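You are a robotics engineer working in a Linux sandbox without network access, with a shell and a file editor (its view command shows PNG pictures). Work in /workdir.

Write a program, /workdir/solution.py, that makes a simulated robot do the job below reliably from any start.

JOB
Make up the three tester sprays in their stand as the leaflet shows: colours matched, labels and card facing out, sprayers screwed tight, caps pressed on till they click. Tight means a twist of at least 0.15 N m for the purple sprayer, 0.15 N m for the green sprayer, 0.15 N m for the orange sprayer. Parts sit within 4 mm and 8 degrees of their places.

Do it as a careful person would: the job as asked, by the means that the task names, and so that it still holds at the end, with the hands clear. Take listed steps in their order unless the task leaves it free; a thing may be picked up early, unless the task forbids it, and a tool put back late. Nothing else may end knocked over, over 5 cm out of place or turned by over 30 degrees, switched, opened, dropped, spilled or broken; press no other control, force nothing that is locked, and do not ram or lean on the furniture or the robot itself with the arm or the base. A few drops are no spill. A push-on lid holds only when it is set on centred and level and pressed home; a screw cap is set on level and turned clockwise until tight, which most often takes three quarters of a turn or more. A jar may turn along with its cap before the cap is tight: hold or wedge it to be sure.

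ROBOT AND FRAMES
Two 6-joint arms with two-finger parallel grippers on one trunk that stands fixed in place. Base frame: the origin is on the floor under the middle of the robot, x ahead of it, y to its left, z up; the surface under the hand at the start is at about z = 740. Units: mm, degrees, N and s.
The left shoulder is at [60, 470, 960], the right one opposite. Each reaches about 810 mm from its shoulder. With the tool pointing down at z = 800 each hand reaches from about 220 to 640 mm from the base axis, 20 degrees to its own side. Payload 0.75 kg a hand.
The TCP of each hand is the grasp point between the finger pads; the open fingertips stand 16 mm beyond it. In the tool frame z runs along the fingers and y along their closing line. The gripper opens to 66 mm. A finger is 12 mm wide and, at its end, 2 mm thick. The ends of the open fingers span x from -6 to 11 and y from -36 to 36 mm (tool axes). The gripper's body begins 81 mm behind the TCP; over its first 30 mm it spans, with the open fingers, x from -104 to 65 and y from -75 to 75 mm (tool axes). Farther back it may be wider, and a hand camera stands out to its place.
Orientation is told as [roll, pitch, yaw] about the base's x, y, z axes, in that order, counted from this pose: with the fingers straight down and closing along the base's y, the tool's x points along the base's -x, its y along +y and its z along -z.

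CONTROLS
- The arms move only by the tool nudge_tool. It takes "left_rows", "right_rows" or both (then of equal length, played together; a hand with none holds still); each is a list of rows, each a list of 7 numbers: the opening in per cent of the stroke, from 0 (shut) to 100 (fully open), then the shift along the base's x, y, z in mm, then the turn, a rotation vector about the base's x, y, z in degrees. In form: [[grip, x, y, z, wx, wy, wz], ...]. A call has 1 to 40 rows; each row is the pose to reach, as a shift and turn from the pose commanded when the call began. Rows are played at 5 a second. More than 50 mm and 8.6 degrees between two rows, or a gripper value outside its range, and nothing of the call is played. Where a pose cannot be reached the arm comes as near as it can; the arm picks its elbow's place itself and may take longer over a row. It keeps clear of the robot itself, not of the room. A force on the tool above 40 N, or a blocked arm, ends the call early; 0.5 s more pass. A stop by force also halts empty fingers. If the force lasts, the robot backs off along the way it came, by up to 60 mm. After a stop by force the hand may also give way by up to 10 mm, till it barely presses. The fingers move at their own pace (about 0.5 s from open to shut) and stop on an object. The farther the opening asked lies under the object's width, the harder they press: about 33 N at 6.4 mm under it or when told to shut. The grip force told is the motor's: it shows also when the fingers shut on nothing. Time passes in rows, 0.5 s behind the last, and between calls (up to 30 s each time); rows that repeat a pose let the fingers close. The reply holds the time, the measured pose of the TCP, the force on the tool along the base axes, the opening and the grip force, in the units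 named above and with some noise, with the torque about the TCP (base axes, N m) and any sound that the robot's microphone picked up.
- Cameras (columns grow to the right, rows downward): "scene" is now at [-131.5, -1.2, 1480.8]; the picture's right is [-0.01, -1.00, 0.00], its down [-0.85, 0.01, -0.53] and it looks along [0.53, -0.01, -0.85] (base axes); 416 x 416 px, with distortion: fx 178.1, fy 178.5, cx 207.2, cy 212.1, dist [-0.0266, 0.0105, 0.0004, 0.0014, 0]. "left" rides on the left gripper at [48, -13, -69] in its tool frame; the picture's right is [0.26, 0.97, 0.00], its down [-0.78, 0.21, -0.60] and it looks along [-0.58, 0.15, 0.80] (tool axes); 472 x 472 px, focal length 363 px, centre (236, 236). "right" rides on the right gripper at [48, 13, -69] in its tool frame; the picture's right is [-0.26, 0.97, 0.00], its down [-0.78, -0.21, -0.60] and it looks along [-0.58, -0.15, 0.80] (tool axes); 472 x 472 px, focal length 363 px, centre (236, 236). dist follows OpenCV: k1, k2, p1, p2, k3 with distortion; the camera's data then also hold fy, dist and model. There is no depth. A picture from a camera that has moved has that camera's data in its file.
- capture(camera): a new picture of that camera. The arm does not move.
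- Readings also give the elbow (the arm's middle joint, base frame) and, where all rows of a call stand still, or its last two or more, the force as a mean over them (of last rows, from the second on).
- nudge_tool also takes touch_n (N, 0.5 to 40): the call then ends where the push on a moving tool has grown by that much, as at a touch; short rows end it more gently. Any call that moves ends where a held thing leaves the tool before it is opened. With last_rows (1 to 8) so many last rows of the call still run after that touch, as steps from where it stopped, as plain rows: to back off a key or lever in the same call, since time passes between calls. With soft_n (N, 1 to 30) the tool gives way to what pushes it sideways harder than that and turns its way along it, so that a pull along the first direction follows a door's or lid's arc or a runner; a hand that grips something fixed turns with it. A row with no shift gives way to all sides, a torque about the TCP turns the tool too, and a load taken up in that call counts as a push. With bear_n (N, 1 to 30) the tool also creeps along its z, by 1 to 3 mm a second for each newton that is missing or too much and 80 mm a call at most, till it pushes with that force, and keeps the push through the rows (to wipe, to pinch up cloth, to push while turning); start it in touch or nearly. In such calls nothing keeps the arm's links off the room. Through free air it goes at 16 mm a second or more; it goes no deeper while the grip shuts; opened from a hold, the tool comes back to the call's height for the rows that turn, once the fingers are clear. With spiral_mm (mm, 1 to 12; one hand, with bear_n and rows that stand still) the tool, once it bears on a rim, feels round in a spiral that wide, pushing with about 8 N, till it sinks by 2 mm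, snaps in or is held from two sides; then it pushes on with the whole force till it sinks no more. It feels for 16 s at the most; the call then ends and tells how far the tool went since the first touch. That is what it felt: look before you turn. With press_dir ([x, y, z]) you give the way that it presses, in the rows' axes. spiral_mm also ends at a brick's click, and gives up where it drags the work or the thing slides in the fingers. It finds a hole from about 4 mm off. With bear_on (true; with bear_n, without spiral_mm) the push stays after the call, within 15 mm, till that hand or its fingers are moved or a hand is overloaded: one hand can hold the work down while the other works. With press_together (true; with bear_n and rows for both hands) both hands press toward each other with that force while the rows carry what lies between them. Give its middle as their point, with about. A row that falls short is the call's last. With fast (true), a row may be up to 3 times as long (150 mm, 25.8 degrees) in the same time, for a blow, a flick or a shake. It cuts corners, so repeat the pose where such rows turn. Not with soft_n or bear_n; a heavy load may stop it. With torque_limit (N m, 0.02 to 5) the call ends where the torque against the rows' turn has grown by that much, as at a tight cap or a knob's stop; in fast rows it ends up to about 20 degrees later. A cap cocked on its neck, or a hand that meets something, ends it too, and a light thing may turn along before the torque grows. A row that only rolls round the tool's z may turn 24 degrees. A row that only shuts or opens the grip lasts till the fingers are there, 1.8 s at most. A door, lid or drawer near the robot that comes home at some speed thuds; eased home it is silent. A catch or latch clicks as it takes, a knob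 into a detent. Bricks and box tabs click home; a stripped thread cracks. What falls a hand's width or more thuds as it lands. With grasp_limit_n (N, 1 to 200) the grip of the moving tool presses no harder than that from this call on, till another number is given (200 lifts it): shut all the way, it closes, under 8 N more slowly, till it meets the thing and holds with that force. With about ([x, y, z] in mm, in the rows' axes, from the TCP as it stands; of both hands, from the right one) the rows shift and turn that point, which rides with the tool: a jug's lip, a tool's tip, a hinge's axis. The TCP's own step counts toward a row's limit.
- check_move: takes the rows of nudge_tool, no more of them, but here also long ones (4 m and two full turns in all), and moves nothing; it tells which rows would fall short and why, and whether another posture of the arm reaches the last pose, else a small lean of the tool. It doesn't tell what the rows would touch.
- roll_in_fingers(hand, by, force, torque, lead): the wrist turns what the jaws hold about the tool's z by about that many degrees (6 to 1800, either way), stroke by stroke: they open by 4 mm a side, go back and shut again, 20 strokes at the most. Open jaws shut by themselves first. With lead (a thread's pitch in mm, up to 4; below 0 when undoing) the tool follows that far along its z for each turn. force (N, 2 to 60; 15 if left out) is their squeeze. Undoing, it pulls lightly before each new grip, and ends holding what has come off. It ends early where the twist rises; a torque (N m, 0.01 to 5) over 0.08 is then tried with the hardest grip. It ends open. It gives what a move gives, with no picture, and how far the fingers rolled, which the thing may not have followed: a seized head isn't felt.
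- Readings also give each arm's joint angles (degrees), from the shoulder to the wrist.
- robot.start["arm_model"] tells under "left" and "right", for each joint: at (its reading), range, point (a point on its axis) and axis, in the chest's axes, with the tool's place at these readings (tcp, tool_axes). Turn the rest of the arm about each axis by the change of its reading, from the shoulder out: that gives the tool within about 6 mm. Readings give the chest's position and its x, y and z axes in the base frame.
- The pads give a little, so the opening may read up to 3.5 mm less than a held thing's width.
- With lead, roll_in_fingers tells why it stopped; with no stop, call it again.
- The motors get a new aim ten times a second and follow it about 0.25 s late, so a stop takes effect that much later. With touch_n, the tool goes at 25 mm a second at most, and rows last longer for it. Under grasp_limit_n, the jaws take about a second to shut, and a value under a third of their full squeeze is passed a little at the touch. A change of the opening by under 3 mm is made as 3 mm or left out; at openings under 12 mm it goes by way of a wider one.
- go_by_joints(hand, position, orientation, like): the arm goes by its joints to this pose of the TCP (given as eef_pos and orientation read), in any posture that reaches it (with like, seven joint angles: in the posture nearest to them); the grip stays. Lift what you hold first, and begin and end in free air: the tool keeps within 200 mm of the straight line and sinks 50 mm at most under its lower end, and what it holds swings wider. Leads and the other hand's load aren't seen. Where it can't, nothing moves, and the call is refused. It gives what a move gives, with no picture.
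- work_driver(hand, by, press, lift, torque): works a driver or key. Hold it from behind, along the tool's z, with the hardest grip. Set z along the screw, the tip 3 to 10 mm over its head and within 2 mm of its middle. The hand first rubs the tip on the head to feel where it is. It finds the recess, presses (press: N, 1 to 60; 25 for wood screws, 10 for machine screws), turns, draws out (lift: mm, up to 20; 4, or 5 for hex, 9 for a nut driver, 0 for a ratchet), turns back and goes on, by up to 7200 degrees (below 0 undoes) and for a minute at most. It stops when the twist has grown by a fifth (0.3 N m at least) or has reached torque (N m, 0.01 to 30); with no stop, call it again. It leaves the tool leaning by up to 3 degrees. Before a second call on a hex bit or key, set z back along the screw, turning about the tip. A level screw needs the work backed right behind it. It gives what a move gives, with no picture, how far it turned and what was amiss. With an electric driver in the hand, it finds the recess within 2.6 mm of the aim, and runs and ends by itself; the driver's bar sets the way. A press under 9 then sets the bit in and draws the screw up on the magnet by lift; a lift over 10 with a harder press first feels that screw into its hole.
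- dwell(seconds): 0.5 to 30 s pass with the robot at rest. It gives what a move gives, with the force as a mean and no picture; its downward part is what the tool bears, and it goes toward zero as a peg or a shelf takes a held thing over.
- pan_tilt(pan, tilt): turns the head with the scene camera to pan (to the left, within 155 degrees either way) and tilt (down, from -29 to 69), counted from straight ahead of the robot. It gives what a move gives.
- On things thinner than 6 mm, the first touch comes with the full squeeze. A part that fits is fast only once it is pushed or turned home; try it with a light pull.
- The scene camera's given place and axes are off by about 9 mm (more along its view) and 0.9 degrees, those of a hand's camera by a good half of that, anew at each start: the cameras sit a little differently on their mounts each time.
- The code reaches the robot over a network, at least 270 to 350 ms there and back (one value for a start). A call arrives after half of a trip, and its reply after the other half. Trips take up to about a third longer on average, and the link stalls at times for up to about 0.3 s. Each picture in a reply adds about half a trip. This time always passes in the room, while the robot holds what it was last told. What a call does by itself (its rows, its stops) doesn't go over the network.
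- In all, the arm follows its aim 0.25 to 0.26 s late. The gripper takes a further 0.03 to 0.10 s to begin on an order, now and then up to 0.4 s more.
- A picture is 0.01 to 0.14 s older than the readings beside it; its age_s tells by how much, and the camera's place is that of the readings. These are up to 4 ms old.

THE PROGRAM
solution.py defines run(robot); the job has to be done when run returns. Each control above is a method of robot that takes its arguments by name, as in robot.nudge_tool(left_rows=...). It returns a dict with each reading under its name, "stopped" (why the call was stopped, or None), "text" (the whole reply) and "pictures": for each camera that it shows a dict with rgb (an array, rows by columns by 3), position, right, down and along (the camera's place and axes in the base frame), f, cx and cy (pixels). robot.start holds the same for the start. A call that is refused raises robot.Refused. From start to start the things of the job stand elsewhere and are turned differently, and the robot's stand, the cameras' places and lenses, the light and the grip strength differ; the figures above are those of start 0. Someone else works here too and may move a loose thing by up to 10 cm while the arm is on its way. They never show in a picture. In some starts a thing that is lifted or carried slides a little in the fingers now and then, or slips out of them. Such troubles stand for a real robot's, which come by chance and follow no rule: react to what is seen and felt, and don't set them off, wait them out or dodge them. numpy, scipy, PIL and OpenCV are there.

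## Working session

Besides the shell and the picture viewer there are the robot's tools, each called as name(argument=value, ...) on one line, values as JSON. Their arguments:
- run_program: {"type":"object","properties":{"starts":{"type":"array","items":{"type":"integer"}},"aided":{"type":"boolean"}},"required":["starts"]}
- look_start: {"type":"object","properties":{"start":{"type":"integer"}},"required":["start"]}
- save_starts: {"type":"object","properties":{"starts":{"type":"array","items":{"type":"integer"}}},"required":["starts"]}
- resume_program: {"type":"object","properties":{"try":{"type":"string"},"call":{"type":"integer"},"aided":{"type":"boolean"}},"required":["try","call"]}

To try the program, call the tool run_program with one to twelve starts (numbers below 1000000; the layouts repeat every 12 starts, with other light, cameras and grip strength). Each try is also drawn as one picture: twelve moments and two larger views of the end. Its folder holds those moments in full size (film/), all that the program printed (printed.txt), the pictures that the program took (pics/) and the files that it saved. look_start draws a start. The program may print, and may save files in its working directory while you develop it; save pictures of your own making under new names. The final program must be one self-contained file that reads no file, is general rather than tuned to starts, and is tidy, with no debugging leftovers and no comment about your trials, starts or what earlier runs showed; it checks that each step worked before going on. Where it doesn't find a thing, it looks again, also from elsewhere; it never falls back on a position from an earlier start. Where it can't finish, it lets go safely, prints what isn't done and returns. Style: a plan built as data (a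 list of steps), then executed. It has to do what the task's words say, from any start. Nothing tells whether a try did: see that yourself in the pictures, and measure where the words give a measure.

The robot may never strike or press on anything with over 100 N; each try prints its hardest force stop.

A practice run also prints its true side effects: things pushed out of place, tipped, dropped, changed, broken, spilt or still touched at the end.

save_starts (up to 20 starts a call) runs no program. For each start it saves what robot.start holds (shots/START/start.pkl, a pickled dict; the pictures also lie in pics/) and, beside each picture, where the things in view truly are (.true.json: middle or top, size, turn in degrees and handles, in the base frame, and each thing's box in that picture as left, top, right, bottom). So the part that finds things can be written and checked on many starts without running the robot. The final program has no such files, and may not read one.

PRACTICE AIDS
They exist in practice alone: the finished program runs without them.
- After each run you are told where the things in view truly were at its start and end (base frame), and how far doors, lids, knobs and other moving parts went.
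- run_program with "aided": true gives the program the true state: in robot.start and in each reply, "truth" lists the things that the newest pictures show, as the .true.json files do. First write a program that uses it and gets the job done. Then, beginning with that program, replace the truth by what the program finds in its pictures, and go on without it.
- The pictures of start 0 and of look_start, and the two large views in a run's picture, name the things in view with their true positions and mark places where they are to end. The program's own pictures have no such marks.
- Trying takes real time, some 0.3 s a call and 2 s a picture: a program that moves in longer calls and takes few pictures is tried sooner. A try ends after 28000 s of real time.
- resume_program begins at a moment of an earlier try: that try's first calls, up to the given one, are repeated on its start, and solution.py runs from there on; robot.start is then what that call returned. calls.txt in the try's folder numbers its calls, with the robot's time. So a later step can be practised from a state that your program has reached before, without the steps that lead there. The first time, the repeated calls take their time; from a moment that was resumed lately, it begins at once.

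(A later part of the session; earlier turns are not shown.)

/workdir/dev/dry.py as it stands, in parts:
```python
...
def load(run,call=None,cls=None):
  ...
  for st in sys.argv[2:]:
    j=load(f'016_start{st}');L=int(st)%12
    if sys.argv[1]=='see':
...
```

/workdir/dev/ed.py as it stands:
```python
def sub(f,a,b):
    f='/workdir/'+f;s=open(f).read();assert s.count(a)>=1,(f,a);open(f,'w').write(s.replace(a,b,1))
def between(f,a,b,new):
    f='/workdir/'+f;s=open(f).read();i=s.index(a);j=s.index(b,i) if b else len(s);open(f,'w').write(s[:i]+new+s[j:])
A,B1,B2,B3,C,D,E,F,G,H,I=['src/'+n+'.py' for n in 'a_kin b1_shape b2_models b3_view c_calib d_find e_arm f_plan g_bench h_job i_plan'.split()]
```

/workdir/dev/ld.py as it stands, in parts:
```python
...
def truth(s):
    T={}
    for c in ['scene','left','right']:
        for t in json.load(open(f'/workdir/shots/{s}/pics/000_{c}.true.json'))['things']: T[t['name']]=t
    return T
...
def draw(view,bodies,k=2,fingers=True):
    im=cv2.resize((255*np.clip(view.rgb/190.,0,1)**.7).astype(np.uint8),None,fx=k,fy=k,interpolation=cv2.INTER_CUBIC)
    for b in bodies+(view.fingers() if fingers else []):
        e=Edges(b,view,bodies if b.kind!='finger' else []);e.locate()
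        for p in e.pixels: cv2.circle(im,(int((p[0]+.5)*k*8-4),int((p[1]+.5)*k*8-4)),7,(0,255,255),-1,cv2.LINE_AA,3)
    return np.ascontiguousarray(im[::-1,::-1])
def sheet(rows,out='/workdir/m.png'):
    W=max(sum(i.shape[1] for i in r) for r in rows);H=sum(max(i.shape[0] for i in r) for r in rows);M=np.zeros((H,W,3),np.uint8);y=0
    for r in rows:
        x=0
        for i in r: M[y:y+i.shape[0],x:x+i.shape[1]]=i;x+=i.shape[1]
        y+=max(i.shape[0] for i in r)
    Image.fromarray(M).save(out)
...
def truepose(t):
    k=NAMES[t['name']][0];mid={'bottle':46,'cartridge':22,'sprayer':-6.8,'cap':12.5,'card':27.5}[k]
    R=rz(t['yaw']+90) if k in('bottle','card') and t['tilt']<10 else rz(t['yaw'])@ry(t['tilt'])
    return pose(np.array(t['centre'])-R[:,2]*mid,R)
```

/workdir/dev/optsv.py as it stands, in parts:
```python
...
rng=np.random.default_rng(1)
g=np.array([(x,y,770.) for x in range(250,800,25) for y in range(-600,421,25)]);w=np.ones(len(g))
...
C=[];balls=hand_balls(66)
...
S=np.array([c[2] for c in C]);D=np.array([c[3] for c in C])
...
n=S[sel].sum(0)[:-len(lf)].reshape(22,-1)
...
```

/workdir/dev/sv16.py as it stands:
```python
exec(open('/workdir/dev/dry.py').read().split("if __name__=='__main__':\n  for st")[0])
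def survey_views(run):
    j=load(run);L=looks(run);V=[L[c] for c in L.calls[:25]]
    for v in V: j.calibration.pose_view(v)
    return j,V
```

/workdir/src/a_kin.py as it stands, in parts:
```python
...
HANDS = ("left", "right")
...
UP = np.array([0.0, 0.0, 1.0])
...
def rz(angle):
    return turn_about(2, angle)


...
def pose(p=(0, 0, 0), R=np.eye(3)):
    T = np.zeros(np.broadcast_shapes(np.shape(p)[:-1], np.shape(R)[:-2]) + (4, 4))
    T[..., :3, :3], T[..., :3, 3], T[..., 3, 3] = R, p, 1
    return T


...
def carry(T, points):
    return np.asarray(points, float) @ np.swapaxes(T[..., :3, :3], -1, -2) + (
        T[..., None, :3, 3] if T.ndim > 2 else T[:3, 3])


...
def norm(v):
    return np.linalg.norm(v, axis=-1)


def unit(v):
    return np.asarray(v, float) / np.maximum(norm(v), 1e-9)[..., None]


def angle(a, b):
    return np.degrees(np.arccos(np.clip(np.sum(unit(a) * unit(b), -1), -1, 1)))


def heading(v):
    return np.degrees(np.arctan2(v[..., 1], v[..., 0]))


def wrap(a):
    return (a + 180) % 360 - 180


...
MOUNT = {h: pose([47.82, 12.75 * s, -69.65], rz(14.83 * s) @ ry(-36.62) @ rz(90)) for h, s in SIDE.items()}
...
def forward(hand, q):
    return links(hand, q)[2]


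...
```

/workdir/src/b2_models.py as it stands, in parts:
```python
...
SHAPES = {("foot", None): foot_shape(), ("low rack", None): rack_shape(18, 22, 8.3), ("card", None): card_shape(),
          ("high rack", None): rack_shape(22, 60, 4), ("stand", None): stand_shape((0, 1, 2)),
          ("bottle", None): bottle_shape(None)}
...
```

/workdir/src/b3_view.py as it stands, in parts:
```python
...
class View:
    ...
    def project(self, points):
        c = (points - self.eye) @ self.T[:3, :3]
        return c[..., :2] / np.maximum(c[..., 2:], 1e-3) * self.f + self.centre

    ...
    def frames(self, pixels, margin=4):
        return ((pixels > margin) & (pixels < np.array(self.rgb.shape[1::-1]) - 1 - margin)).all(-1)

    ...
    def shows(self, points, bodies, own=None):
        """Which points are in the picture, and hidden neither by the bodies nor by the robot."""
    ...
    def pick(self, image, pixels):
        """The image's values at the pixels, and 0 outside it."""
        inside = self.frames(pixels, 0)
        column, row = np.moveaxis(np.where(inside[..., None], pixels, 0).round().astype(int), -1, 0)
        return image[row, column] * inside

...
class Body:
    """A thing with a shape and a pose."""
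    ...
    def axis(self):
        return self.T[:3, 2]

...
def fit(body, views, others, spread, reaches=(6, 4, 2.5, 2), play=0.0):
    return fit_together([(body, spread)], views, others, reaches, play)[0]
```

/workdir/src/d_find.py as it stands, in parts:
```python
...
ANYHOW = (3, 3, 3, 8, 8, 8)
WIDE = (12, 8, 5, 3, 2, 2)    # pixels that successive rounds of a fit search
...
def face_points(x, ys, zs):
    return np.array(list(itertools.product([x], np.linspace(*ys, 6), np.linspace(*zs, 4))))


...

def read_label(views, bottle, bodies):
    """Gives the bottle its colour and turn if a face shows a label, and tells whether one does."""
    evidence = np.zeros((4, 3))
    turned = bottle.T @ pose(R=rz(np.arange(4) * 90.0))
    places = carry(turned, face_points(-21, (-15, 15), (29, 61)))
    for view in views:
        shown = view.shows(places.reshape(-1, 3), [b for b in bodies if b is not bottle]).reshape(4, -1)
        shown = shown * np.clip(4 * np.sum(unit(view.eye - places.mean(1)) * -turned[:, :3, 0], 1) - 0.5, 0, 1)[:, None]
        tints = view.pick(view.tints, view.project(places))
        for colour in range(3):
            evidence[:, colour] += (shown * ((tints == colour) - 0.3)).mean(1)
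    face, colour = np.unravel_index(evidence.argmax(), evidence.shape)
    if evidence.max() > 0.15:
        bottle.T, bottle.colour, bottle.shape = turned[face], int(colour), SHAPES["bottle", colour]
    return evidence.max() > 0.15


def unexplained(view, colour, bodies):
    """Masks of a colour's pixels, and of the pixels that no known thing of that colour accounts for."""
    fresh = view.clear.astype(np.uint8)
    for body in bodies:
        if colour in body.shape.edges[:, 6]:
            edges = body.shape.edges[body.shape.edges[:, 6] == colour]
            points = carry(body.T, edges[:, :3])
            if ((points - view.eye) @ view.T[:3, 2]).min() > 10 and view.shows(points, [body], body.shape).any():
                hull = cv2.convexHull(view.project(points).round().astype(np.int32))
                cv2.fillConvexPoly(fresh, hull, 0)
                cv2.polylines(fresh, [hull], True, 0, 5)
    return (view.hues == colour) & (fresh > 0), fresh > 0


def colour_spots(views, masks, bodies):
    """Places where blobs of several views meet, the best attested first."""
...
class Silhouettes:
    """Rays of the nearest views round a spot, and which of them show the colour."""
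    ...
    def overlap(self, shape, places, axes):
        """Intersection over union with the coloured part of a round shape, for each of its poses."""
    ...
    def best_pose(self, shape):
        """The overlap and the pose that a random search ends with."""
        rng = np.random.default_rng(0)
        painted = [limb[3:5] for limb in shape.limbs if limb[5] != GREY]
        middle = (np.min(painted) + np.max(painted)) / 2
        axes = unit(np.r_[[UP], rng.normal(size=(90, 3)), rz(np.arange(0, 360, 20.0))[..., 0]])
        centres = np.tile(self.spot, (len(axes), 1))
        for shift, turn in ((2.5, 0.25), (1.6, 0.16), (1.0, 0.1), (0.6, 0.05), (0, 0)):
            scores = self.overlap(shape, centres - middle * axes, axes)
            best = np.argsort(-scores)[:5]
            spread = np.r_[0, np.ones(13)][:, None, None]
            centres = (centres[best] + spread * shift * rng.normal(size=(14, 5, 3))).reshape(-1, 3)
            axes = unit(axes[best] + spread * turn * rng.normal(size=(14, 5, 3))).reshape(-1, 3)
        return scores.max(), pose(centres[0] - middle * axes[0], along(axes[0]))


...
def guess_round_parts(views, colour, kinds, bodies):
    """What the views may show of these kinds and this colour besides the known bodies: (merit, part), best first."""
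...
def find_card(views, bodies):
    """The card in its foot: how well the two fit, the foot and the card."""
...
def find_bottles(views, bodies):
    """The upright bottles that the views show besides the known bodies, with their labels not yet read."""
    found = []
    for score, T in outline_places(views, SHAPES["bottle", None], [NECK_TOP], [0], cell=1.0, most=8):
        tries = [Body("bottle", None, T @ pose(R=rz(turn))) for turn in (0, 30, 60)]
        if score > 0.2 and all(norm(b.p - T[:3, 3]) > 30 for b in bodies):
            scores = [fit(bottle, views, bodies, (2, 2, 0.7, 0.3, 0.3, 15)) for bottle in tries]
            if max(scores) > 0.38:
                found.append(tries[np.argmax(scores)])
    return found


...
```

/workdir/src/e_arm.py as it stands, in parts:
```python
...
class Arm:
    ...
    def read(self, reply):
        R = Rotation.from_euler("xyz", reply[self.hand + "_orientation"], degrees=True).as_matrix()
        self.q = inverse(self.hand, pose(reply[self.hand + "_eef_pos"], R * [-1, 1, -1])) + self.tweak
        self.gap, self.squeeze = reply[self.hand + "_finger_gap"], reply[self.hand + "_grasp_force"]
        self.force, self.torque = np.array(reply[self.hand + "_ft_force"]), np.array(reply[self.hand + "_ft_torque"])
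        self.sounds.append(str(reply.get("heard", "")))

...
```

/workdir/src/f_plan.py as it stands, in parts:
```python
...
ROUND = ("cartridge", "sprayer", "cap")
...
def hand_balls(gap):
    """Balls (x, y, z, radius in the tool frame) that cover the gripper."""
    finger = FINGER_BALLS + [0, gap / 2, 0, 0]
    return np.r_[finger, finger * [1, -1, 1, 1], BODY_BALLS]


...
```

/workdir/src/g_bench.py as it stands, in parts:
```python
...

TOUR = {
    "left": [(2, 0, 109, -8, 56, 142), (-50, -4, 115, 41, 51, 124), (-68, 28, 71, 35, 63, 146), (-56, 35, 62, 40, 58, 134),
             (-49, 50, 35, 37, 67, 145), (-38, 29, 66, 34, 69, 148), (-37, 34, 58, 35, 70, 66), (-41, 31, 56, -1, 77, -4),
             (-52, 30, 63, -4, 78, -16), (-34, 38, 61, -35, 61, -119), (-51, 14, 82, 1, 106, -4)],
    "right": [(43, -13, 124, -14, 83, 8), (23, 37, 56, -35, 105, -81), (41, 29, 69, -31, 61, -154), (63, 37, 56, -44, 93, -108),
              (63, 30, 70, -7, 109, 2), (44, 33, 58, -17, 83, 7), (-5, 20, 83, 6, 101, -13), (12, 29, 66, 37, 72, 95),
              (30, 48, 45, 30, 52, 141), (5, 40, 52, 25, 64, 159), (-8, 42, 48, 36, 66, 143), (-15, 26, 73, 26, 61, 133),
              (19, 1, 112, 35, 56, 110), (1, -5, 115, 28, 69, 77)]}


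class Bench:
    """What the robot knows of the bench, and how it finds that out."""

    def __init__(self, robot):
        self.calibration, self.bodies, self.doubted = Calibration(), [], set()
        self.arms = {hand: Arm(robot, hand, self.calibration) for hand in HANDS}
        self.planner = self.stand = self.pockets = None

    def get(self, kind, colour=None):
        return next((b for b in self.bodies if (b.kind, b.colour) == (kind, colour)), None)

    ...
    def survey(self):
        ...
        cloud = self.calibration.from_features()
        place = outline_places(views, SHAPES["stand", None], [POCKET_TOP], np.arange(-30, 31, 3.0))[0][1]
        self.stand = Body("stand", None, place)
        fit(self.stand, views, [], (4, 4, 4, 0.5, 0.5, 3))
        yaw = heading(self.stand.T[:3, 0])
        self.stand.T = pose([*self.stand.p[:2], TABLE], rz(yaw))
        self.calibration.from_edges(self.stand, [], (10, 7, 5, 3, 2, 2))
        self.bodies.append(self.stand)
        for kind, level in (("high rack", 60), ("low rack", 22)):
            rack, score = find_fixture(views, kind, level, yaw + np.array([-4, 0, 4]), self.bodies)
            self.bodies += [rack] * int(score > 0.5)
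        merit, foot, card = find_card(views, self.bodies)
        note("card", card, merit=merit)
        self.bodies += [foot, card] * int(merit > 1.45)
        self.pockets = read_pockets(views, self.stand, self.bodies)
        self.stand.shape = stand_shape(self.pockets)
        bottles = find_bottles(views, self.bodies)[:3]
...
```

View /workdir/m.png

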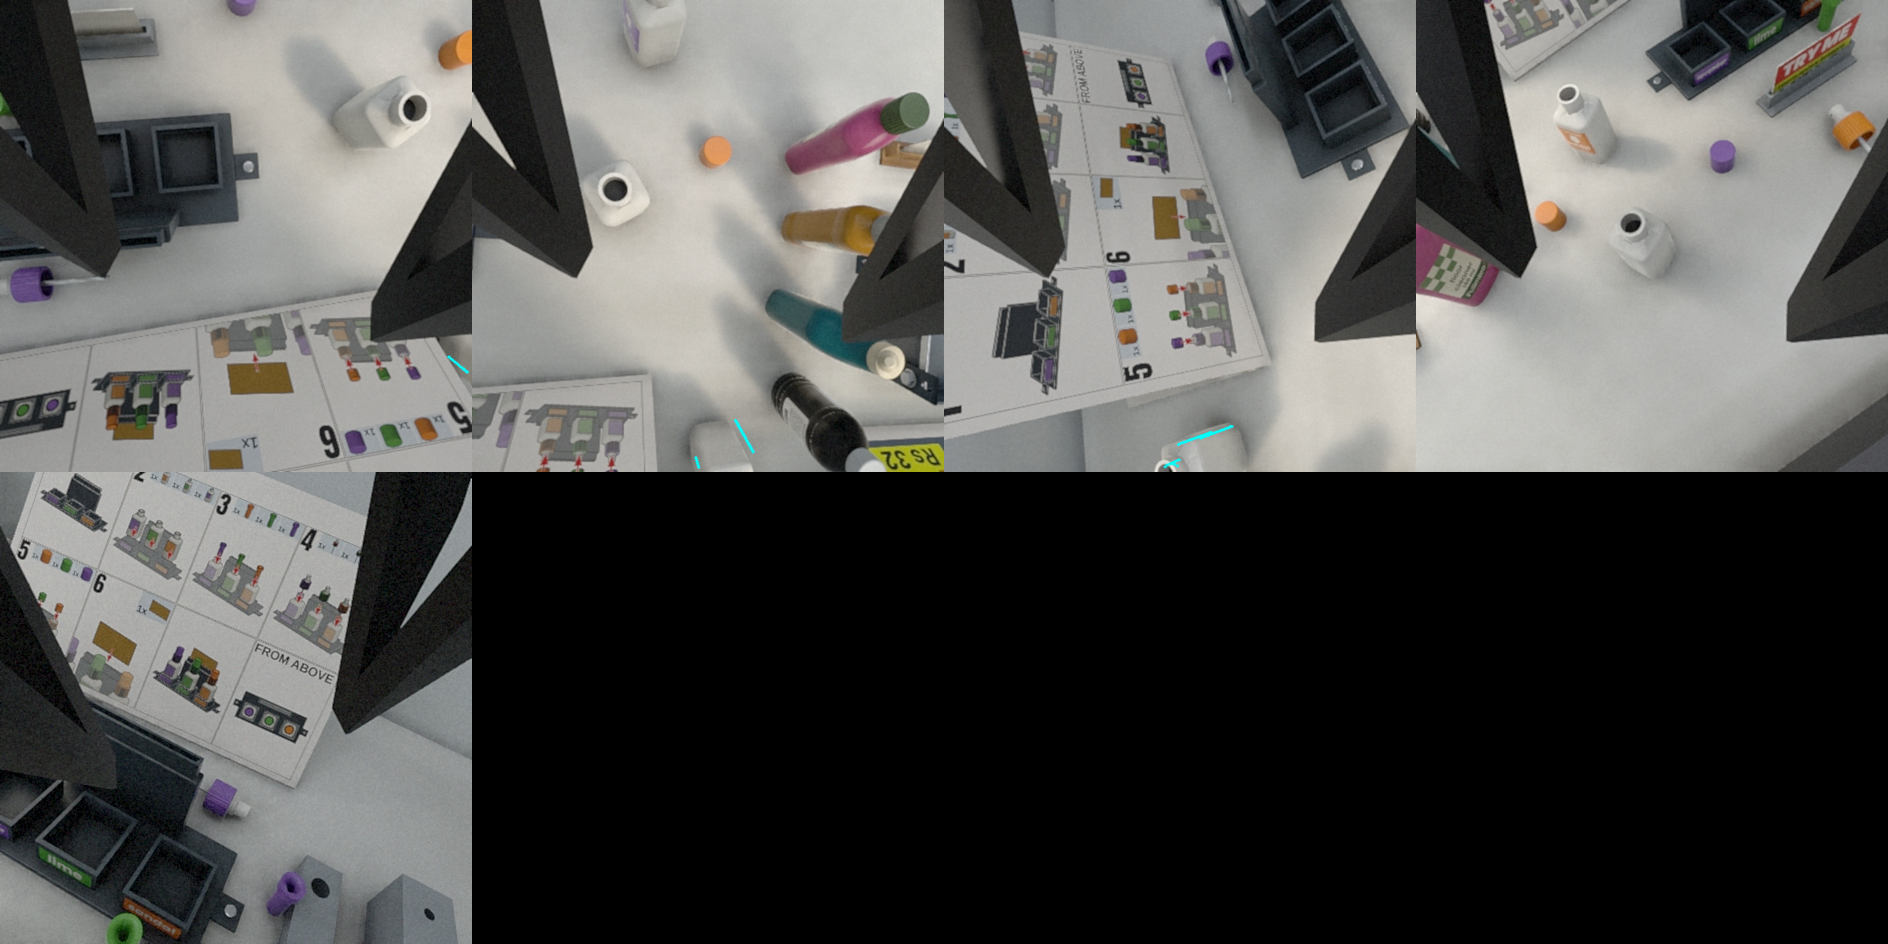

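```bash
cd /workdir && cat dev/optsv.py; cat > /tmp/t1.py <<'EOF'
exec(open('/workdir/dev/ld.py').read())
for h in HANDS:
    for q in TOUR[h]:
        T=forward(h,np.array(q,float));b=hand_balls(66);P=carry(T,b[:,:3]);C=T@MOUNT[h];print(h,q,'tcp',T[:3,3].round(),'low %.0f'%(P[:,2]-b[:,3]).min(),'maxx %.0f'%(P[:,0]+b[:,3]).max(),'eye',C[:3,3].round(),C[:3,2])
EOF
python3 /tmp/t1.py; python3 - <<'EOF'
import json
for s in range(12):
    T={}
    for c in ['scene','left','right']:
        for t in json.load(open(f'/workdir/shots/{s}/pics/000_{c}.true.json'))['things']: T[t['name']]=t
    if s in(0,6,8): print(s,[(n,t.get('centre') or t.get('top'),t.get('size')) for n,t in T.items() if not any(k in n for k in('tester','scent','spray'))])
EOF
```

```text
exec(open('/workdir/dev/ld.py').read())
rng=np.random.default_rng(1)
g=np.array([(x,y,770.) for x in range(250,800,25) for y in range(-600,421,25)]);w=np.ones(len(g))
w[(g[:,0]>700)&(g[:,1]<150)&(g[:,1]>-320)]=.2;w[g[:,1]>300]*=.6;w[(g[:,1]<-500)]*=.6;w[(g[:,0]>700)&(g[:,1]<-400)]=.3
w[(abs(g[:,0]-560)<120)&(abs(g[:,1]+120)<230)]*=1.5
lf=np.array([(735+.4*(z-770),y,z) for z in(780,830,880) for y in range(-280,160,40)]);g=np.r_[g,lf];w=np.r_[w,np.ones(len(lf))*.7]
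C=[];balls=hand_balls(66)
for h in HANDS:
    v=View(h,dict(rgb=np.zeros((472,472,3),np.uint8)+100,f=363,cx=236,cy=236,position=[0,0,0],right=[1,0,0],down=[0,1,0],along=[0,0,1]),66);clear=v.clear
    n=0
    while n<1500:
        q=np.round(np.array([-SIDE[h]*0+rng.uniform(-25,68)*SIDE[h],rng.uniform(-15,52),rng.uniform(32,125),rng.uniform(-50,50),rng.uniform(45,112),rng.uniform(-160,160)]))
        T=forward(h,q);P=carry(T,balls[:,:3]);r=balls[:,3]
        if not 955<T[2,3]<1060 or (P[:,2]-r).min()<935 or T[2,2]>-.6: continue
        if ((P[:,0]+r>625+(P[:,2]-740)*.38)&(P[:,2]-r<1060)&(P[:,1]>-400)).any() or ((P[:,0]+r>600)&(P[:,1]+r>260)&(P[:,2]-r<1090)).any() or T[1,3]*SIDE[h]>90 or abs(T[1,3])>560: continue
        v.T=T@MOUNT[h];d=v.eye-g;see=v.pick(clear,v.project(g))*np.clip((470-norm(d))/130,0,1)
        C.append((h,q,see,see[:,None]*np.clip(unit(d)[:,:2]@np.array([[1,0],[-1,0],[0,1],[0,-1]]).T*2.5,0,1)));n+=1
S=np.array([c[2] for c in C]);D=np.array([c[3] for c in C])
def val(n,d): return ((1-np.exp(-n/2.2))*2+(1-np.exp(-d*1.5)).mean(-1))@w
sel=list(rng.choice(len(C),24))
for it in range(5):
    for k in range(len(sel)):
        o=sel[:k]+sel[k+1:];sel[k]=int(val(S[o].sum(0)+S,D[o].sum(0)+D).argmax())
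    print(val(S[sel].sum(0),D[sel].sum(0))/w.sum())
out={}
for h in HANDS:
    Q=[C[k][1] for k in sel if C[k][0]==h];best=None
    cost=lambda o:sum(len(subdivide(h,[a,b],1)) for a,b in zip([PARKED]+o,o+[PARKED]))
    M=np.array([[len(subdivide(h,[a,b],1)) for b in Q+[PARKED]] for a in Q+[PARKED]]);n=len(Q);o=list(range(n));c=lambda o:sum(M[a,b] for a,b in zip([n]+o,o+[n]))
    for it in range(20000):
        i,j=sorted(rng.integers(0,n+1,2));p=o[:i]+o[i:j][::-1]+o[j:]
        if c(p)<c(o)+rng.exponential(4*(1-it/19000)**2+1e-9):o=p
    out[h]=[tuple(int(x) for x in Q[k]) for k in o];print(h,c(o),out[h])
    for a,b in zip([PARKED]+out[h],out[h]+[PARKED]):
        P=carry(forward(h,np.linspace(a,b,20)),balls[:,:3]);print(forward(h,b)[:3,3].round(),'low %.0f'%(P[...,2]-balls[:,3]).min(),'leaf %.0f'%np.where((P[...,2]-balls[:,3]<1060)&(P[...,1]>-400),P[...,0]+balls[:,3]-625-(P[...,2]-740)*.38,-99).max(),end='; ')
    print()
n=S[sel].sum(0)[:-len(lf)].reshape(22,-1)
for r in n[::-2]:print(''.join(str(min(9,int(x+.5))) for x in r[::-1]))
left (2, 0, 109, -8, 56, 142) tcp [456. 461. 971.] low 947 maxx 502 eye [ 463.  511. 1040.] [-0.1 -0.6 -0.8]
left (-50, -4, 115, 41, 51, 124) tcp [ 391.  234. 1001.] low 982 maxx 414 eye [ 385.  230. 1087.] [ 0.05  0.05 -1.  ]
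left (-68, 28, 71, 35, 63, 146) tcp [363.  -8. 992.] low 967 maxx 398 eye [ 355.  -23. 1076.] [ 0.08  0.18 -0.98]
left (-56, 35, 62, 40, 58, 134) tcp [490.  27. 993.] low 974 maxx 518 eye [ 476.   25. 1078.] [ 0.15  0.03 -0.99]
left (-49, 50, 35, 37, 67, 145) tcp [575.  46. 994.] low 973 maxx 600 eye [ 560.   40. 1078.] [ 0.16  0.08 -0.98]
left (-38, 29, 66, 34, 69, 148) tcp [ 561.  211. 1007.] low 982 maxx 581 eye [ 564.  192. 1090.] [-0.05  0.22 -0.97]
left (-37, 34, 58, 35, 70, 66) tcp [ 588.  207. 1009.] low 980 maxx 626 eye [ 547.  238. 1078.] [ 0.46 -0.38 -0.8 ]
left (-41, 31, 56, -1, 77, -4) tcp [ 481.  100. 1010.] low 992 maxx 554 eye [ 422.  131. 1065.] [ 0.7  -0.36 -0.62]
left (-52, 30, 63, -4, 78, -16) tcp [377.  42. 978.] low 957 maxx 471 eye [ 328.   71. 1041.] [ 0.59 -0.34 -0.73]
left (-34, 38, 61, -35, 61, -119) tcp [502.  51. 956.] low 942 maxx 580 eye [ 519.   58. 1040.] [-0.2  -0.07 -0.98]
left (-51, 14, 82, 1, 106, -4) tcp [ 285.  197. 1020.] low 1004 maxx 392 eye [ 261.  200. 1102.] [ 0.3  -0.04 -0.95]
right (43, -13, 124, -14, 83, 8) tcp [ 257. -352.  970.] low 946 maxx 353 eye [ 212. -347. 1042.] [ 0.54 -0.04 -0.84]
right (23, 37, 56, -35, 105, -81) tcp [ 534. -389.  993.] low 974 maxx 619 eye [ 535. -384. 1078.] [-0.01 -0.04 -1.  ]
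right (41, 29, 69, -31, 61, -154) tcp [ 549. -164.  990.] low 965 maxx 576 eye [ 549. -147. 1074.] [-0.02 -0.2  -0.98]
right (63, 37, 56, -44, 93, -108) tcp [ 415.  -79. 1005.] low 983 maxx 439 eye [ 408.  -63. 1089.] [ 0.06 -0.17 -0.98]
right (63, 30, 70, -7, 109, 2) tcp [ 262. -124.  965.] low 946 maxx 350 eye [ 237. -120. 1046.] [ 0.31 -0.03 -0.95]
right (44, 33, 58, -17, 83, 7) tcp [ 485. -141.  984.] low 958 maxx 549 eye [ 421. -151. 1040.] [ 0.75  0.14 -0.64]
right (-5, 20, 83, 6, 101, -13) tcp [ 430. -482.  973.] low 952 maxx 580 eye [ 413. -487. 1056.] [ 0.22  0.06 -0.97]
right (12, 29, 66, 37, 72, 95) tcp [ 569. -245. 1011.] low 994 maxx 638 eye [ 572. -250. 1096.] [-0.04  0.04 -1.  ]
right (30, 48, 45, 30, 52, 141) tcp [608. -63. 958.] low 944 maxx 658 eye [ 617.  -85. 1040.] [-0.12  0.24 -0.96]
right (5, 40, 52, 25, 64, 159) tcp [ 671. -340.  975.] low 953 maxx 707 eye [ 690. -370. 1053.] [-0.24  0.34 -0.91]
right (-8, 42, 48, 36, 66, 143) tcp [ 695. -451.  995.] low 974 maxx 724 eye [ 704. -486. 1073.] [-0.12  0.4  -0.91]
right (-15, 26, 73, 26, 61, 133) tcp [ 613. -539.  986.] low 970 maxx 642 eye [ 626. -555. 1069.] [-0.17  0.18 -0.97]
right (19, 1, 112, 35, 56, 110) tcp [ 399. -253.  973.] low 956 maxx 470 eye [ 419. -255. 1056.] [-0.25  0.01 -0.97]
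right (1, -5, 115, 28, 69, 77) tcp [ 384. -377.  982.] low 965 maxx 461 eye [ 390. -364. 1067.] [-0.07 -0.17 -0.98]
0 [('trial floor cleaner bottle', [465.0, 360.0, 813.0], [56.0, 34.0, 146.0]), ('trial bathroom cleaner bottle', [545.0, 360.0, 813.0], [49.0, 35.0, 146.0])]
6 [('trial floor cleaner bottle', [465.0, 360.0, 813.0], [56.0, 34.0, 146.0]), ('trial bathroom cleaner bottle', [545.0, 360.0, 813.0], [49.0, 35.0, 146.0]), ('trial toilet cleaner bottle', [630.0, 356.0, 815.0], [64.0, 36.0, 150.0])]
8 [('trial disinfectant price card', [404.0, 618.0, 770.0], [78.0, 1.0, 51.0]), ('trial bathroom cleaner price card', [402.0, 526.0, 770.0], [78.0, 1.0, 51.0]), ('trial disinfectant bottle', [410.0, 745.0, 806.0], [45.0, 45.0, 132.0])]
```

```bash
cd /workdir && python3 - <<'EOF'
s=open('dev/optsv.py').read()
a=s.index("g=np.array");b=s.index("C=[];balls")
s=s[:a]+'''g=np.array([(x,y,z) for z in(760.,832.) for x in range(225,830,25) for y in range(-600,401,25)]);w=np.ones(len(g))
w[(g[:,0]>720)&(g[:,1]<150)&(g[:,1]>-320)]=.1;w[g[:,1]>330]*=.5;w[(g[:,1]<-500)]*=.6;w[(g[:,0]>700)&(g[:,1]<-400)]=.3;w[(g[:,2]>800)&(g[:,1]<-150)]*=.3;w[g[:,0]<260]*=.6
w[(g[:,0]>640)&(g[:,1]>140)&(g[:,1]<330)]*=2.5
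'''+s[b:]
s=s.replace("while n<1500:\n        q=np.round(","while n<1500:\n        fixed=n<len(TOUR[h]);q=np.array(TOUR[h][n],float) if fixed else np.round(")
s=s.replace("if not 955<T[2,3]<1060 or (P[:,2]-r).min()<935 or T[2,2]>-.6: continue","if not fixed and(not 955<T[2,3]<1130 or (P[:,2]-r).min()<935 or T[2,2]>-.5): continue")
s=s.replace("        if ((P[:,0]+r>625","        if not fixed and (((P[:,0]+r>625").replace("or abs(T[1,3])>560: continue","or abs(T[1,3])>560): continue")
s=s.replace("sel=list(rng.choice(len(C),24))","sel=[*range(len(TOUR['left'])),*range(1500,1500+len(TOUR['right']))];n0=len(sel);sel+=list(rng.choice(len(C),5))").replace("for k in range(len(sel)):","for k in range(n0,len(sel)):")
s=s[:s.index("n=S[sel].sum(0)[:-len")]+'''n=S[sel].sum(0).reshape(2,25,-1)
for a,b in zip(n[0,::-2],n[1,::-2]):print(*(''.join(str(min(9,int(x+.5))) for x in r[::-1]) for r in(a,b)))
'''
open('dev/optsv2.py','w').write(s)
EOF
timeout 550 python3 dev/optsv2.py
```

```text
2.3334729606611586
2.3334729606611586
2.3334729606611586
2.3334729606611586
2.3334729606611586
left 170 [(-51, 14, 82, 1, 106, -4), (-29, 22, 78, 38, 76, 39), (-37, 34, 58, 35, 70, 66), (-13, 14, 85, 11, 60, 90), (2, 0, 109, -8, 56, 142), (-50, -4, 115, 41, 51, 124), (-68, 28, 71, 35, 63, 146), (-56, 35, 62, 40, 58, 134), (-49, 50, 35, 37, 67, 145), (-38, 29, 66, 34, 69, 148), (-51, -10, 117, 8, 80, 39), (-52, 30, 63, -4, 78, -16), (-41, 31, 56, -1, 77, -4), (-32, 41, 48, 8, 59, -55), (-31, 28, 66, 20, 68, -111), (-34, 38, 61, -35, 61, -119)]
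[ 285.  197. 1020.] low 1004 leaf -99; [ 541.  340. 1005.] low 972 leaf -99; [ 588.  207. 1009.] low 975 leaf -99; [ 553.  390. 1006.] low 980 leaf -99; [456. 461. 971.] low 947 leaf -99; [ 391.  234. 1001.] low 947 leaf -99; [363.  -8. 992.] low 967 leaf -99; [490.  27. 993.] low 967 leaf -99; [575.  46. 994.] low 973 leaf -99; [ 561.  211. 1007.] low 973 leaf -99; [251. 278. 982.] low 965 leaf -99; [377.  42. 978.] low 957 leaf -99; [ 481.  100. 1010.] low 957 leaf -99; [622. 147. 985.] low 956 leaf -78; [569. 238. 997.] low 956 leaf -78; [502.  51. 956.] low 934 leaf -99; [ 313.  470. 1063.] low 942 leaf -99; 
right 172 [(43, -13, 124, -14, 83, 8), (23, 37, 56, -35, 105, -81), (41, 29, 69, -31, 61, -154), (63, 37, 56, -44, 93, -108), (63, 30, 70, -7, 109, 2), (44, 33, 58, -17, 83, 7), (12, 29, 66, 37, 72, 95), (30, 48, 45, 30, 52, 141), (5, 40, 52, 25, 64, 159), (-8, 42, 48, 36, 66, 143), (-15, 26, 73, 26, 61, 133), (19, 1, 112, 35, 56, 110), (1, -5, 115, 28, 69, 77), (-5, 20, 83, 6, 101, -13)]
[ 257. -352.  970.] low 946 leaf -99; [ 534. -389.  993.] low 946 leaf -99; [ 549. -164.  990.] low 960 leaf -99; [ 415.  -79. 1005.] low 965 leaf -99; [ 262. -124.  965.] low 946 leaf -99; [ 485. -141.  984.] low 941 leaf -99; [ 569. -245. 1011.] low 953 leaf -99; [608. -63. 958.] low 944 leaf -59; [ 671. -340.  975.] low 944 leaf -7; [ 695. -451.  995.] low 953 leaf -2; [ 613. -539.  986.] low 970 leaf -99; [ 399. -253.  973.] low 956 leaf -99; [ 384. -377.  982.] low 956 leaf -99; [ 430. -482.  973.] low 952 leaf -99; [ 313. -470. 1063.] low 952 leaf -99; 
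00111111111111111000000000011111111100000 11122332222211111110000111111111111100000
11112332222222322221122212222222110000001 22222343333333332110111111111111111110000
22334444444553333322333333333333333222111 33333435544444444433333332234332212111111
33445655566554444565554444455554334422211 44444665666666666654655544344663343322211
44555554566665557877776655666665434444321 55554555678765577889776344545555544444310
55444554777777676978766666675655665444433 44555665456886667798776555555566544444321
45544555566678989998787766666676565445432 44454443576998879776665576667766644333311
24333446667666668898798656566665666544432 22233345666675777599855555668874324444322
22444454568667766876877545667767665544443 22343444555666655766576555655655533445421
24444455666545676577677665666555544444433 23555553454565556765654333344444442444320
13444444555443445545564334555555444343332 23444455543333354334533332344433322223320
11333444444333324433333333333432233222111 13344444444322333123333321332332111222100
11133333332222111101122222333332220001100 00122322221112222000013321002223100000000
```

```bash
cd /workdir && python3 - <<'EOF'
exec(open('dev/ed.py').read())
between(G,"TOUR = {","class Bench",'''TOUR = {
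    "left": [(-51, 14, 82, 1, 106, -4), (-29, 22, 78, 38, 76, 39), (-37, 34, 58, 35, 70, 66), (-13, 14, 85, 11, 60, 90),
             (2, 0, 109, -8, 56, 142), (-50, -4, 115, 41, 51, 124), (-68, 28, 71, 35, 63, 146), (-56, 35, 62, 40, 58, 134),
             (-49, 50, 35, 37, 67, 145), (-38, 29, 66, 34, 69, 148), (-51, -10, 117, 8, 80, 39), (-52, 30, 63, -4, 78, -16),
             (-41, 31, 56, -1, 77, -4), (-32, 41, 48, 8, 59, -55), (-31, 28, 66, 20, 68, -111), (-34, 38, 61, -35, 61, -119)],
    "right": [(43, -13, 124, -14, 83, 8), (23, 37, 56, -35, 105, -81), (41, 29, 69, -31, 61, -154), (63, 37, 56, -44, 93, -108),
              (63, 30, 70, -7, 109, 2), (44, 33, 58, -17, 83, 7), (12, 29, 66, 37, 72, 95), (30, 48, 45, 30, 52, 141),
              (5, 40, 52, 25, 64, 159), (-8, 42, 48, 36, 66, 143), (-15, 26, 73, 26, 61, 133), (19, 1, 112, 35, 56, 110),
              (1, -5, 115, 28, 69, 77), (-5, 20, 83, 6, 101, -13)]}


''')
sub(D,"if score > 0.2 and all(","if score > 0.36 and all(")
sub(D,"if max(scores) > 0.38:","if max(scores) > 0.35:")
EOF
cat > /tmp/t1.py <<'EOF'
exec(open('/workdir/dev/sv16.py').read())
j,V=survey_views('016_start59')
b=min((b for b in j.bodies if b.kind=='bottle'),key=lambda b:norm(b.p[:2]-[501,169]));print(b,heading(b.T[:3,0]),j.truth['bottle',0])
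def crops(V,b,B,n=6):
    ims=[]
    for v in V:
        p=v.project(b.core)
        if v.frames(p,15) and (b.core-v.eye)@v.T[:3,2]>0:
            im=np.pad(draw(v,B,2,False),((160,160),(160,160),(0,0)));x,y=(944-2*p).astype(int)+160;ims.append(im[y-150:y+150,x-150:x+150])
    return [ims[i:i+n] for i in range(0,len(ims),n)]
rows=crops(V,b,[b])
j,V=survey_views('016_start53');b=Body('sprayer',1,truepose(j.truth['sprayer',1]));print(j.truth['sprayer',1])
rows+=crops(V,b,[])
sheet(rows)
B=[x for x in j.bodies if x.colour!=1 or x.kind=='bottle']
print([(m,str(p),p.p) for m,p in guess_round_parts(V,1,ROUND,B)])
masks=[unexplained(v,1,B) for v in V];print(colour_spots(V,masks,B))
EOF
python3 /tmp/t1.py
```

```text
orange bottle -77.81252416863983 {'name': 'lavender tester bottle', 'centre': [501.0, 169.0, 786.0], 'size': [41.0, 41.0, 92.0], 'yaw': -169.0, 'tilt': 0, 'foot_top_z': [740.0, 832.0]}
{'name': 'green sprayer', 'centre': [586.0, -352.0, 793.0], 'size': [31.0, 31.0, 101.0], 'yaw': 170.0, 'tilt': 4, 'foot_top_z': [741.0, 845.0]}
[(np.float64(1.447877537679106), 'green cartridge', array([ 583.24, -187.6 ,  748.5 ])), (np.float64(1.3997749040845089), 'green cap', array([484.09, 226.72, 740.41]))]
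[array([ 575.75, -209.64,  751.15]), array([ 581.61, -357.16,  799.26]), array([ 739.38, -135.95,  794.55]), array([484.68, 225.8 , 753.09]), array([758.05,  51.21, 856.69]), array([476.96, 227.02, 740.97]), array([473.25, 351.54, 876.04]), array([ 752.46, -137.24,  818.77])]
```

View /workdir/m.png

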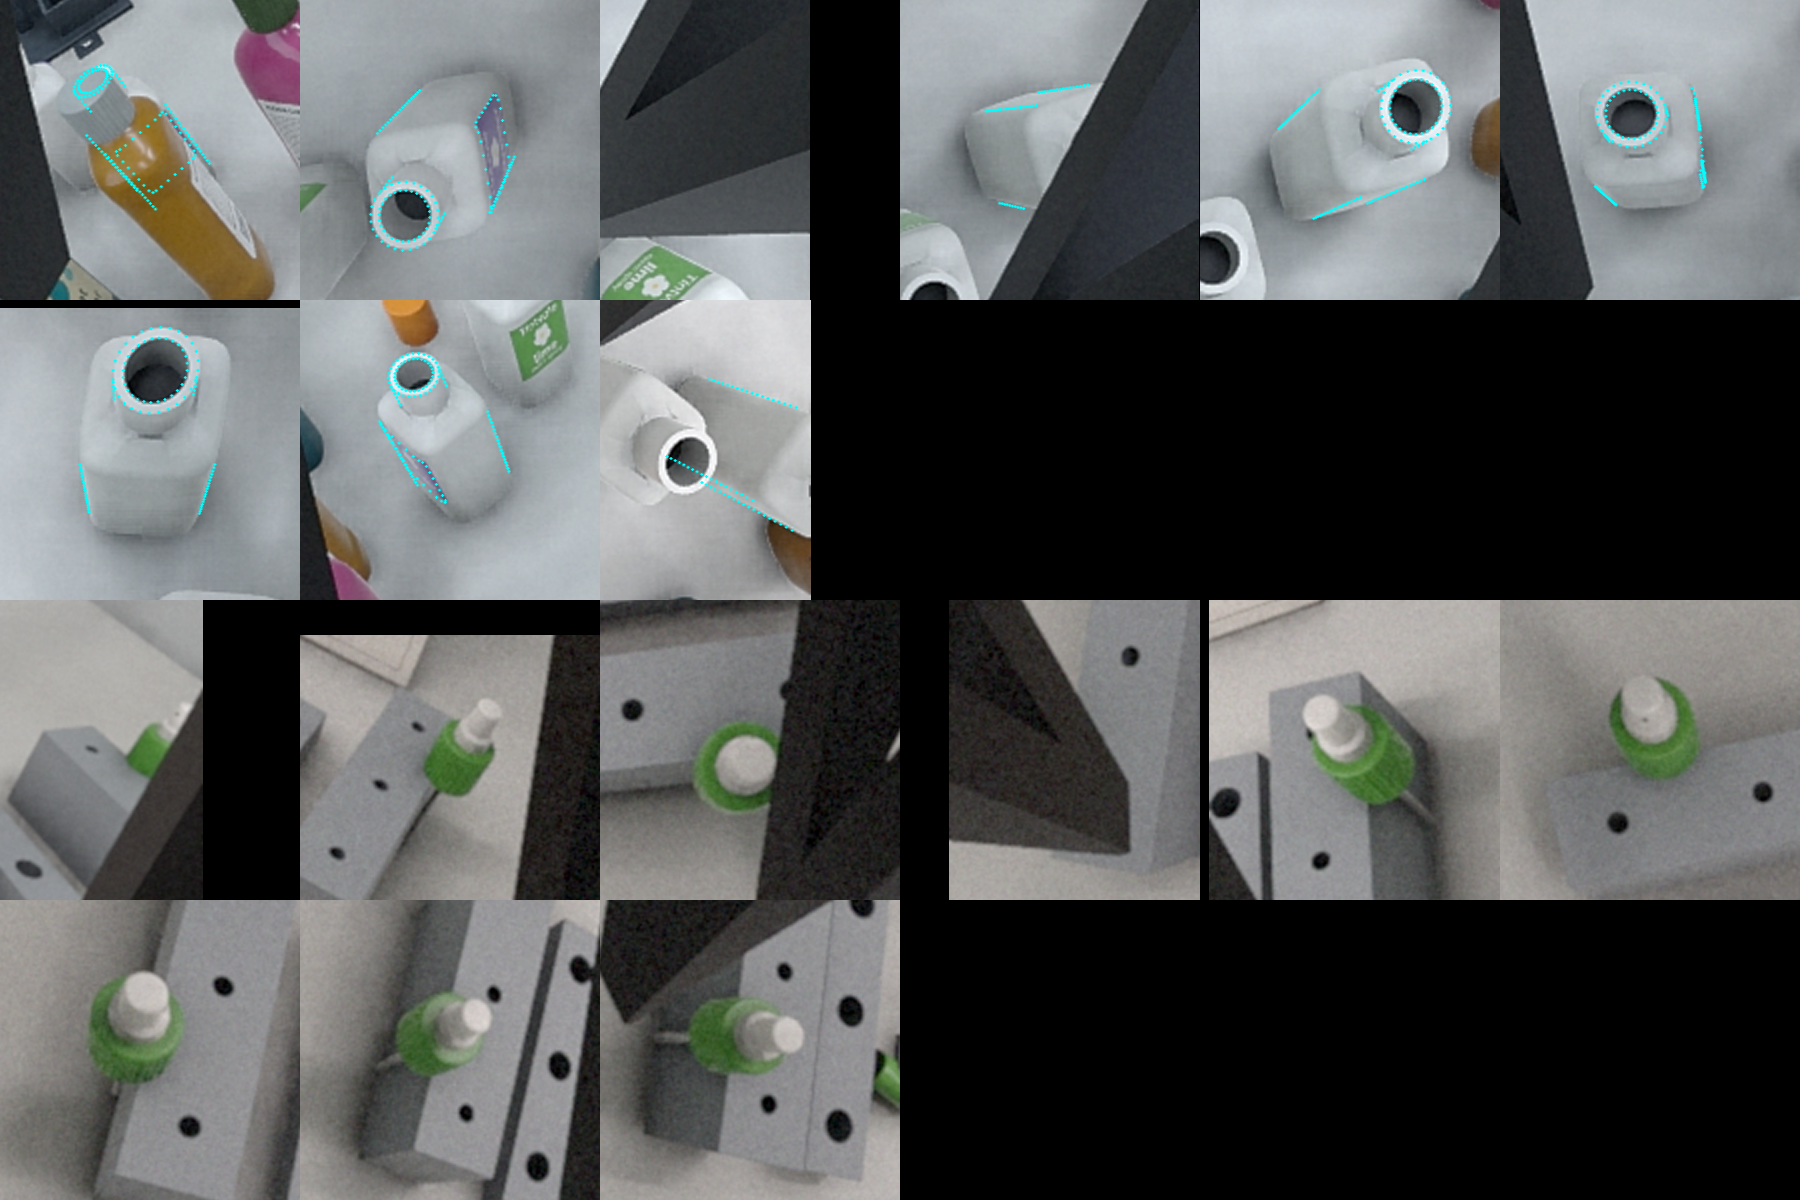

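```bash
cd /workdir && cat > /tmp/t1.py <<'EOF'
exec(open('/workdir/dev/sv16.py').read())
j,V=survey_views('016_start53');b=Body('sprayer',1,truepose(j.truth['sprayer',1]))
B=[x for x in j.bodies if x.colour!=1 or x.kind=='bottle']
print(b.core,fit(b,V,B,ANYHOW,WIDE),b.core,b.axis)
masks=[unexplained(v,1,B) for v in V]
ims=[]
for v,(m,f) in zip(V,masks):
    p=v.project(b.core)
    if v.frames(p,15) and (b.core-v.eye)@v.T[:3,2]>0:
        im=v.rgb.copy();im[m]=(255,0,255);im=np.pad(im,((60,60),(60,60),(0,0)));x,y=p.astype(int)+60;ims.append(cv2.resize(im[y-50:y+50,x-50:x+50],None,fx=2,fy=2,interpolation=0))
sheet([ims])
for sp in (b.core,np.array([581.61,-357.16,799.26])):
    S=Silhouettes(V,masks,B,sp)
    print(S.overlap(b.shape,b.p[None],b.axis[None]),[(k,S.best_pose(SHAPES[k,1])[0]) for k in ROUND])
EOF
python3 /tmp/t1.py
```

```text
[ 584.72 -351.77  811.65] 0.6957881070993742 [ 580.45 -358.27  811.94] [-0.   -0.06  1.  ]
[0.83] [('cartridge', np.float64(0.4943089430894309)), ('sprayer', np.float64(0.8320754716981132)), ('cap', np.float64(0.583076923076923))]
[0.79] [('cartridge', np.float64(0.5037878787878788)), ('sprayer', np.float64(0.5557251908396946)), ('cap', np.float64(0.5693950177935944))]
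```

View /workdir/m.png

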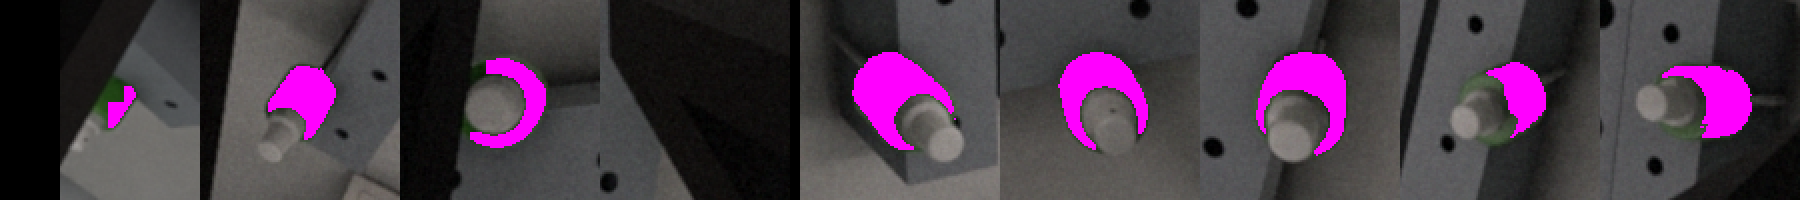

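```bash
cd /workdir && python3 - <<'EOF'
exec(open('dev/ed.py').read())
sub(D,"np.r_[[UP], rng.normal","np.r_[[UP] * 3, rng.normal")
sub(D,"        centres = np.tile(self.spot, (len(axes), 1))\n","        centres = self.spot + np.outer(np.r_[6, 12, np.zeros(len(axes) - 2)], UP)\n")
between(D,"def read_label","def unexplained",'''def read_label(views, bottle, bodies):
    """Gives the bottle its colour and turn if a face shows a label with white round it, and tells whether one does."""
    evidence = np.zeros((4, 3))
    turned = bottle.T @ pose(R=rz(np.arange(4) * 90.0))
    places = carry(turned, face_points(-21, (-15, 15), (29, 61)))
    margins = carry(turned, np.r_[face_points(-21, (-12, 12), (6, 18)), face_points(-14, (-10, 10), (73, 80))])
    for view in views:
        shown = view.shows(places.reshape(-1, 3), [b for b in bodies if b is not bottle]).reshape(4, -1)
        shown = shown * np.clip(4 * np.sum(unit(view.eye - places.mean(1)) * -turned[:, :3, 0], 1) - 0.5, 0, 1)[:, None]
        tints, round_it = (view.pick(view.tints, view.project(points)) for points in (places, margins))
        for colour in range(3):
            plain = ((round_it == colour) & view.frames(view.project(margins))).mean(1) < 0.2
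            evidence[:, colour] += plain * (shown * ((tints == colour) - 0.3)).mean(1)
    face, colour = np.unravel_index(evidence.argmax(), evidence.shape)
    if evidence.max() > 0.15:
        bottle.T, bottle.colour, bottle.shape = turned[face], int(colour), SHAPES["bottle", colour]
    return evidence.max() > 0.15


''')
EOF
cat > /tmp/t1.py <<'EOF'
exec(open('/workdir/dev/sv16.py').read())
src=open('/workdir/src/d_find.py').read();a=src.index('def read_label');b=src.index('def unexplained');exec(src[a:b].replace("    face, colour =","    bottle.ev=evidence\n    face, colour ="))
for st in sys.argv[1:]:
    j,V=survey_views(f'016_start{st}');B=[b for b in j.bodies if b.kind in('stand','high rack','low rack')]
    B+=find_card(V,B)[1:];bs=find_bottles(V,B);B+=bs;o=[]
    for b in bs:
        c=min(range(3),key=lambda c:norm(b.p[:2]-j.truth['bottle',c]['centre'][:2]));read_label(V,b,B)
        if b.colour is not None: fit(b,V,B,(1,1,.7,.3,.3,8))
        o.append(f"{c}->{b.colour} ev{np.sort(b.ev.ravel())[::-1][:2]} y{wrap(heading(b.T[:3,0])-90-j.truth['bottle',c]['yaw']):.0f}")
    for c in range(3):
        G=guess_round_parts(V,c,ROUND,B);B+=[p for m,p in G if m>1.2]
        for m,p in G:
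            t=j.truth[p.kind,c];e=norm(p.middle-t['centre']);a=abs(angle(p.axis,UP)-t['tilt'])
            if m<1.3 or e>12 or a>7: o.append(f'{p} m{m:.2f} e{e:.0f} a{a:.0f}')
    print(int(st)%12,len(B),o,flush=True)
EOF
(python3 /tmp/t1.py 48 49 50 51 52 53 > /tmp/o1 2>&1 &  python3 /tmp/t1.py 54 55 56 57 58 59 > /tmp/o2 2>&1; wait); cat /tmp/o1 /tmp/o2
```

```text
0 17 ['0->0 ev[1.75 0.  ] y-0', '2->2 ev[ 0.91 -0.24] y-1', '1->1 ev[0.71 0.  ] y-1']
1 17 ['2->2 ev[1.35 0.  ] y2', '0->0 ev[2.29 0.  ] y0', '1->1 ev[0.62 0.  ] y1']
2 17 ['0->0 ev[ 0.38 -0.11] y-2', '2->2 ev[ 1.18 -0.49] y-1', '1->None ev[0. 0.] y180', 'green sprayer m1.38 e14 a1', 'orange cartridge m1.29 e14 a1']
3 17 ['1->None ev[0. 0.] y179', '2->2 ev[ 1.3  -0.11] y-1', '0->0 ev[0.16 0.  ] y2']
4 17 ['0->0 ev[ 0.99 -0.19] y0', '2->None ev[0. 0.] y179', '1->1 ev[0.91 0.  ] y-1', 'orange cartridge m1.23 e9 a15']
5 17 ['2->2 ev[ 1.85 -0.09] y-0', '0->0 ev[ 0.62 -0.26] y0', '1->None ev[0. 0.] y84']
6 16 ['2->2 ev[1.01 0.  ] y-7', '0->0 ev[ 1.09 -0.31] y-0']
7 17 ['1->1 ev[1.18 0.  ] y-1', '2->2 ev[ 1.59 -0.07] y-1', '0->0 ev[ 0.6  -0.31] y1']
8 17 ['2->2 ev[ 2.48 -0.21] y-1', '1->1 ev[1.24 0.  ] y-1', '0->None ev[ 0.08 -0.07] y-90']
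9 17 ['1->1 ev[0.36 0.  ] y-0', '0->0 ev[ 0.61 -0.08] y0', '2->2 ev[ 1.6 -0.3] y-2', 'orange sprayer m1.53 e12 a0']
10 17 ['1->1 ev[ 0.78 -0.1 ] y0', '0->0 ev[ 1.32 -0.01] y-0', '2->2 ev[ 0.26 -0.17] y0']
11 17 ['1->1 ev[1.97 0.  ] y-0', '0->None ev[-0.03 -0.03] y92', '2->2 ev[ 1.23 -0.3 ] y0']
```

```bash
cd /workdir && cat > /tmp/t1.py <<'EOF'
exec(open('/workdir/dev/sv16.py').read())
def crops(V,b,B,n=6):
    ims=[]
    for v in V:
        p=v.project(b.core)
        if v.frames(p,15) and (b.core-v.eye)@v.T[:3,2]>0:
            im=np.pad(draw(v,B,3,False),((160,160),(160,160),(0,0)));x,y=(1416-3*p).astype(int)+160;ims.append(im[y-130:y+130,x-130:x+130])
    return [ims[i:i+n] for i in range(0,len(ims),n)]
j,V=survey_views('016_start52');b=j.get('cartridge',2);print(b.middle,b.axis,j.truth['cartridge',2])
sheet(crops(V,b,[b]))
EOF
python3 /tmp/t1.py
```

```text
[ 568.11 -205.14  750.24] [-0.97  0.18 -0.17] {'name': 'orange scent cartridge', 'centre': [572.0, -197.0, 749.0], 'size': [22.0, 21.0, 44.0], 'yaw': -97.0, 'tilt': 85, 'foot_top_z': [733.0, 766.0]}
```

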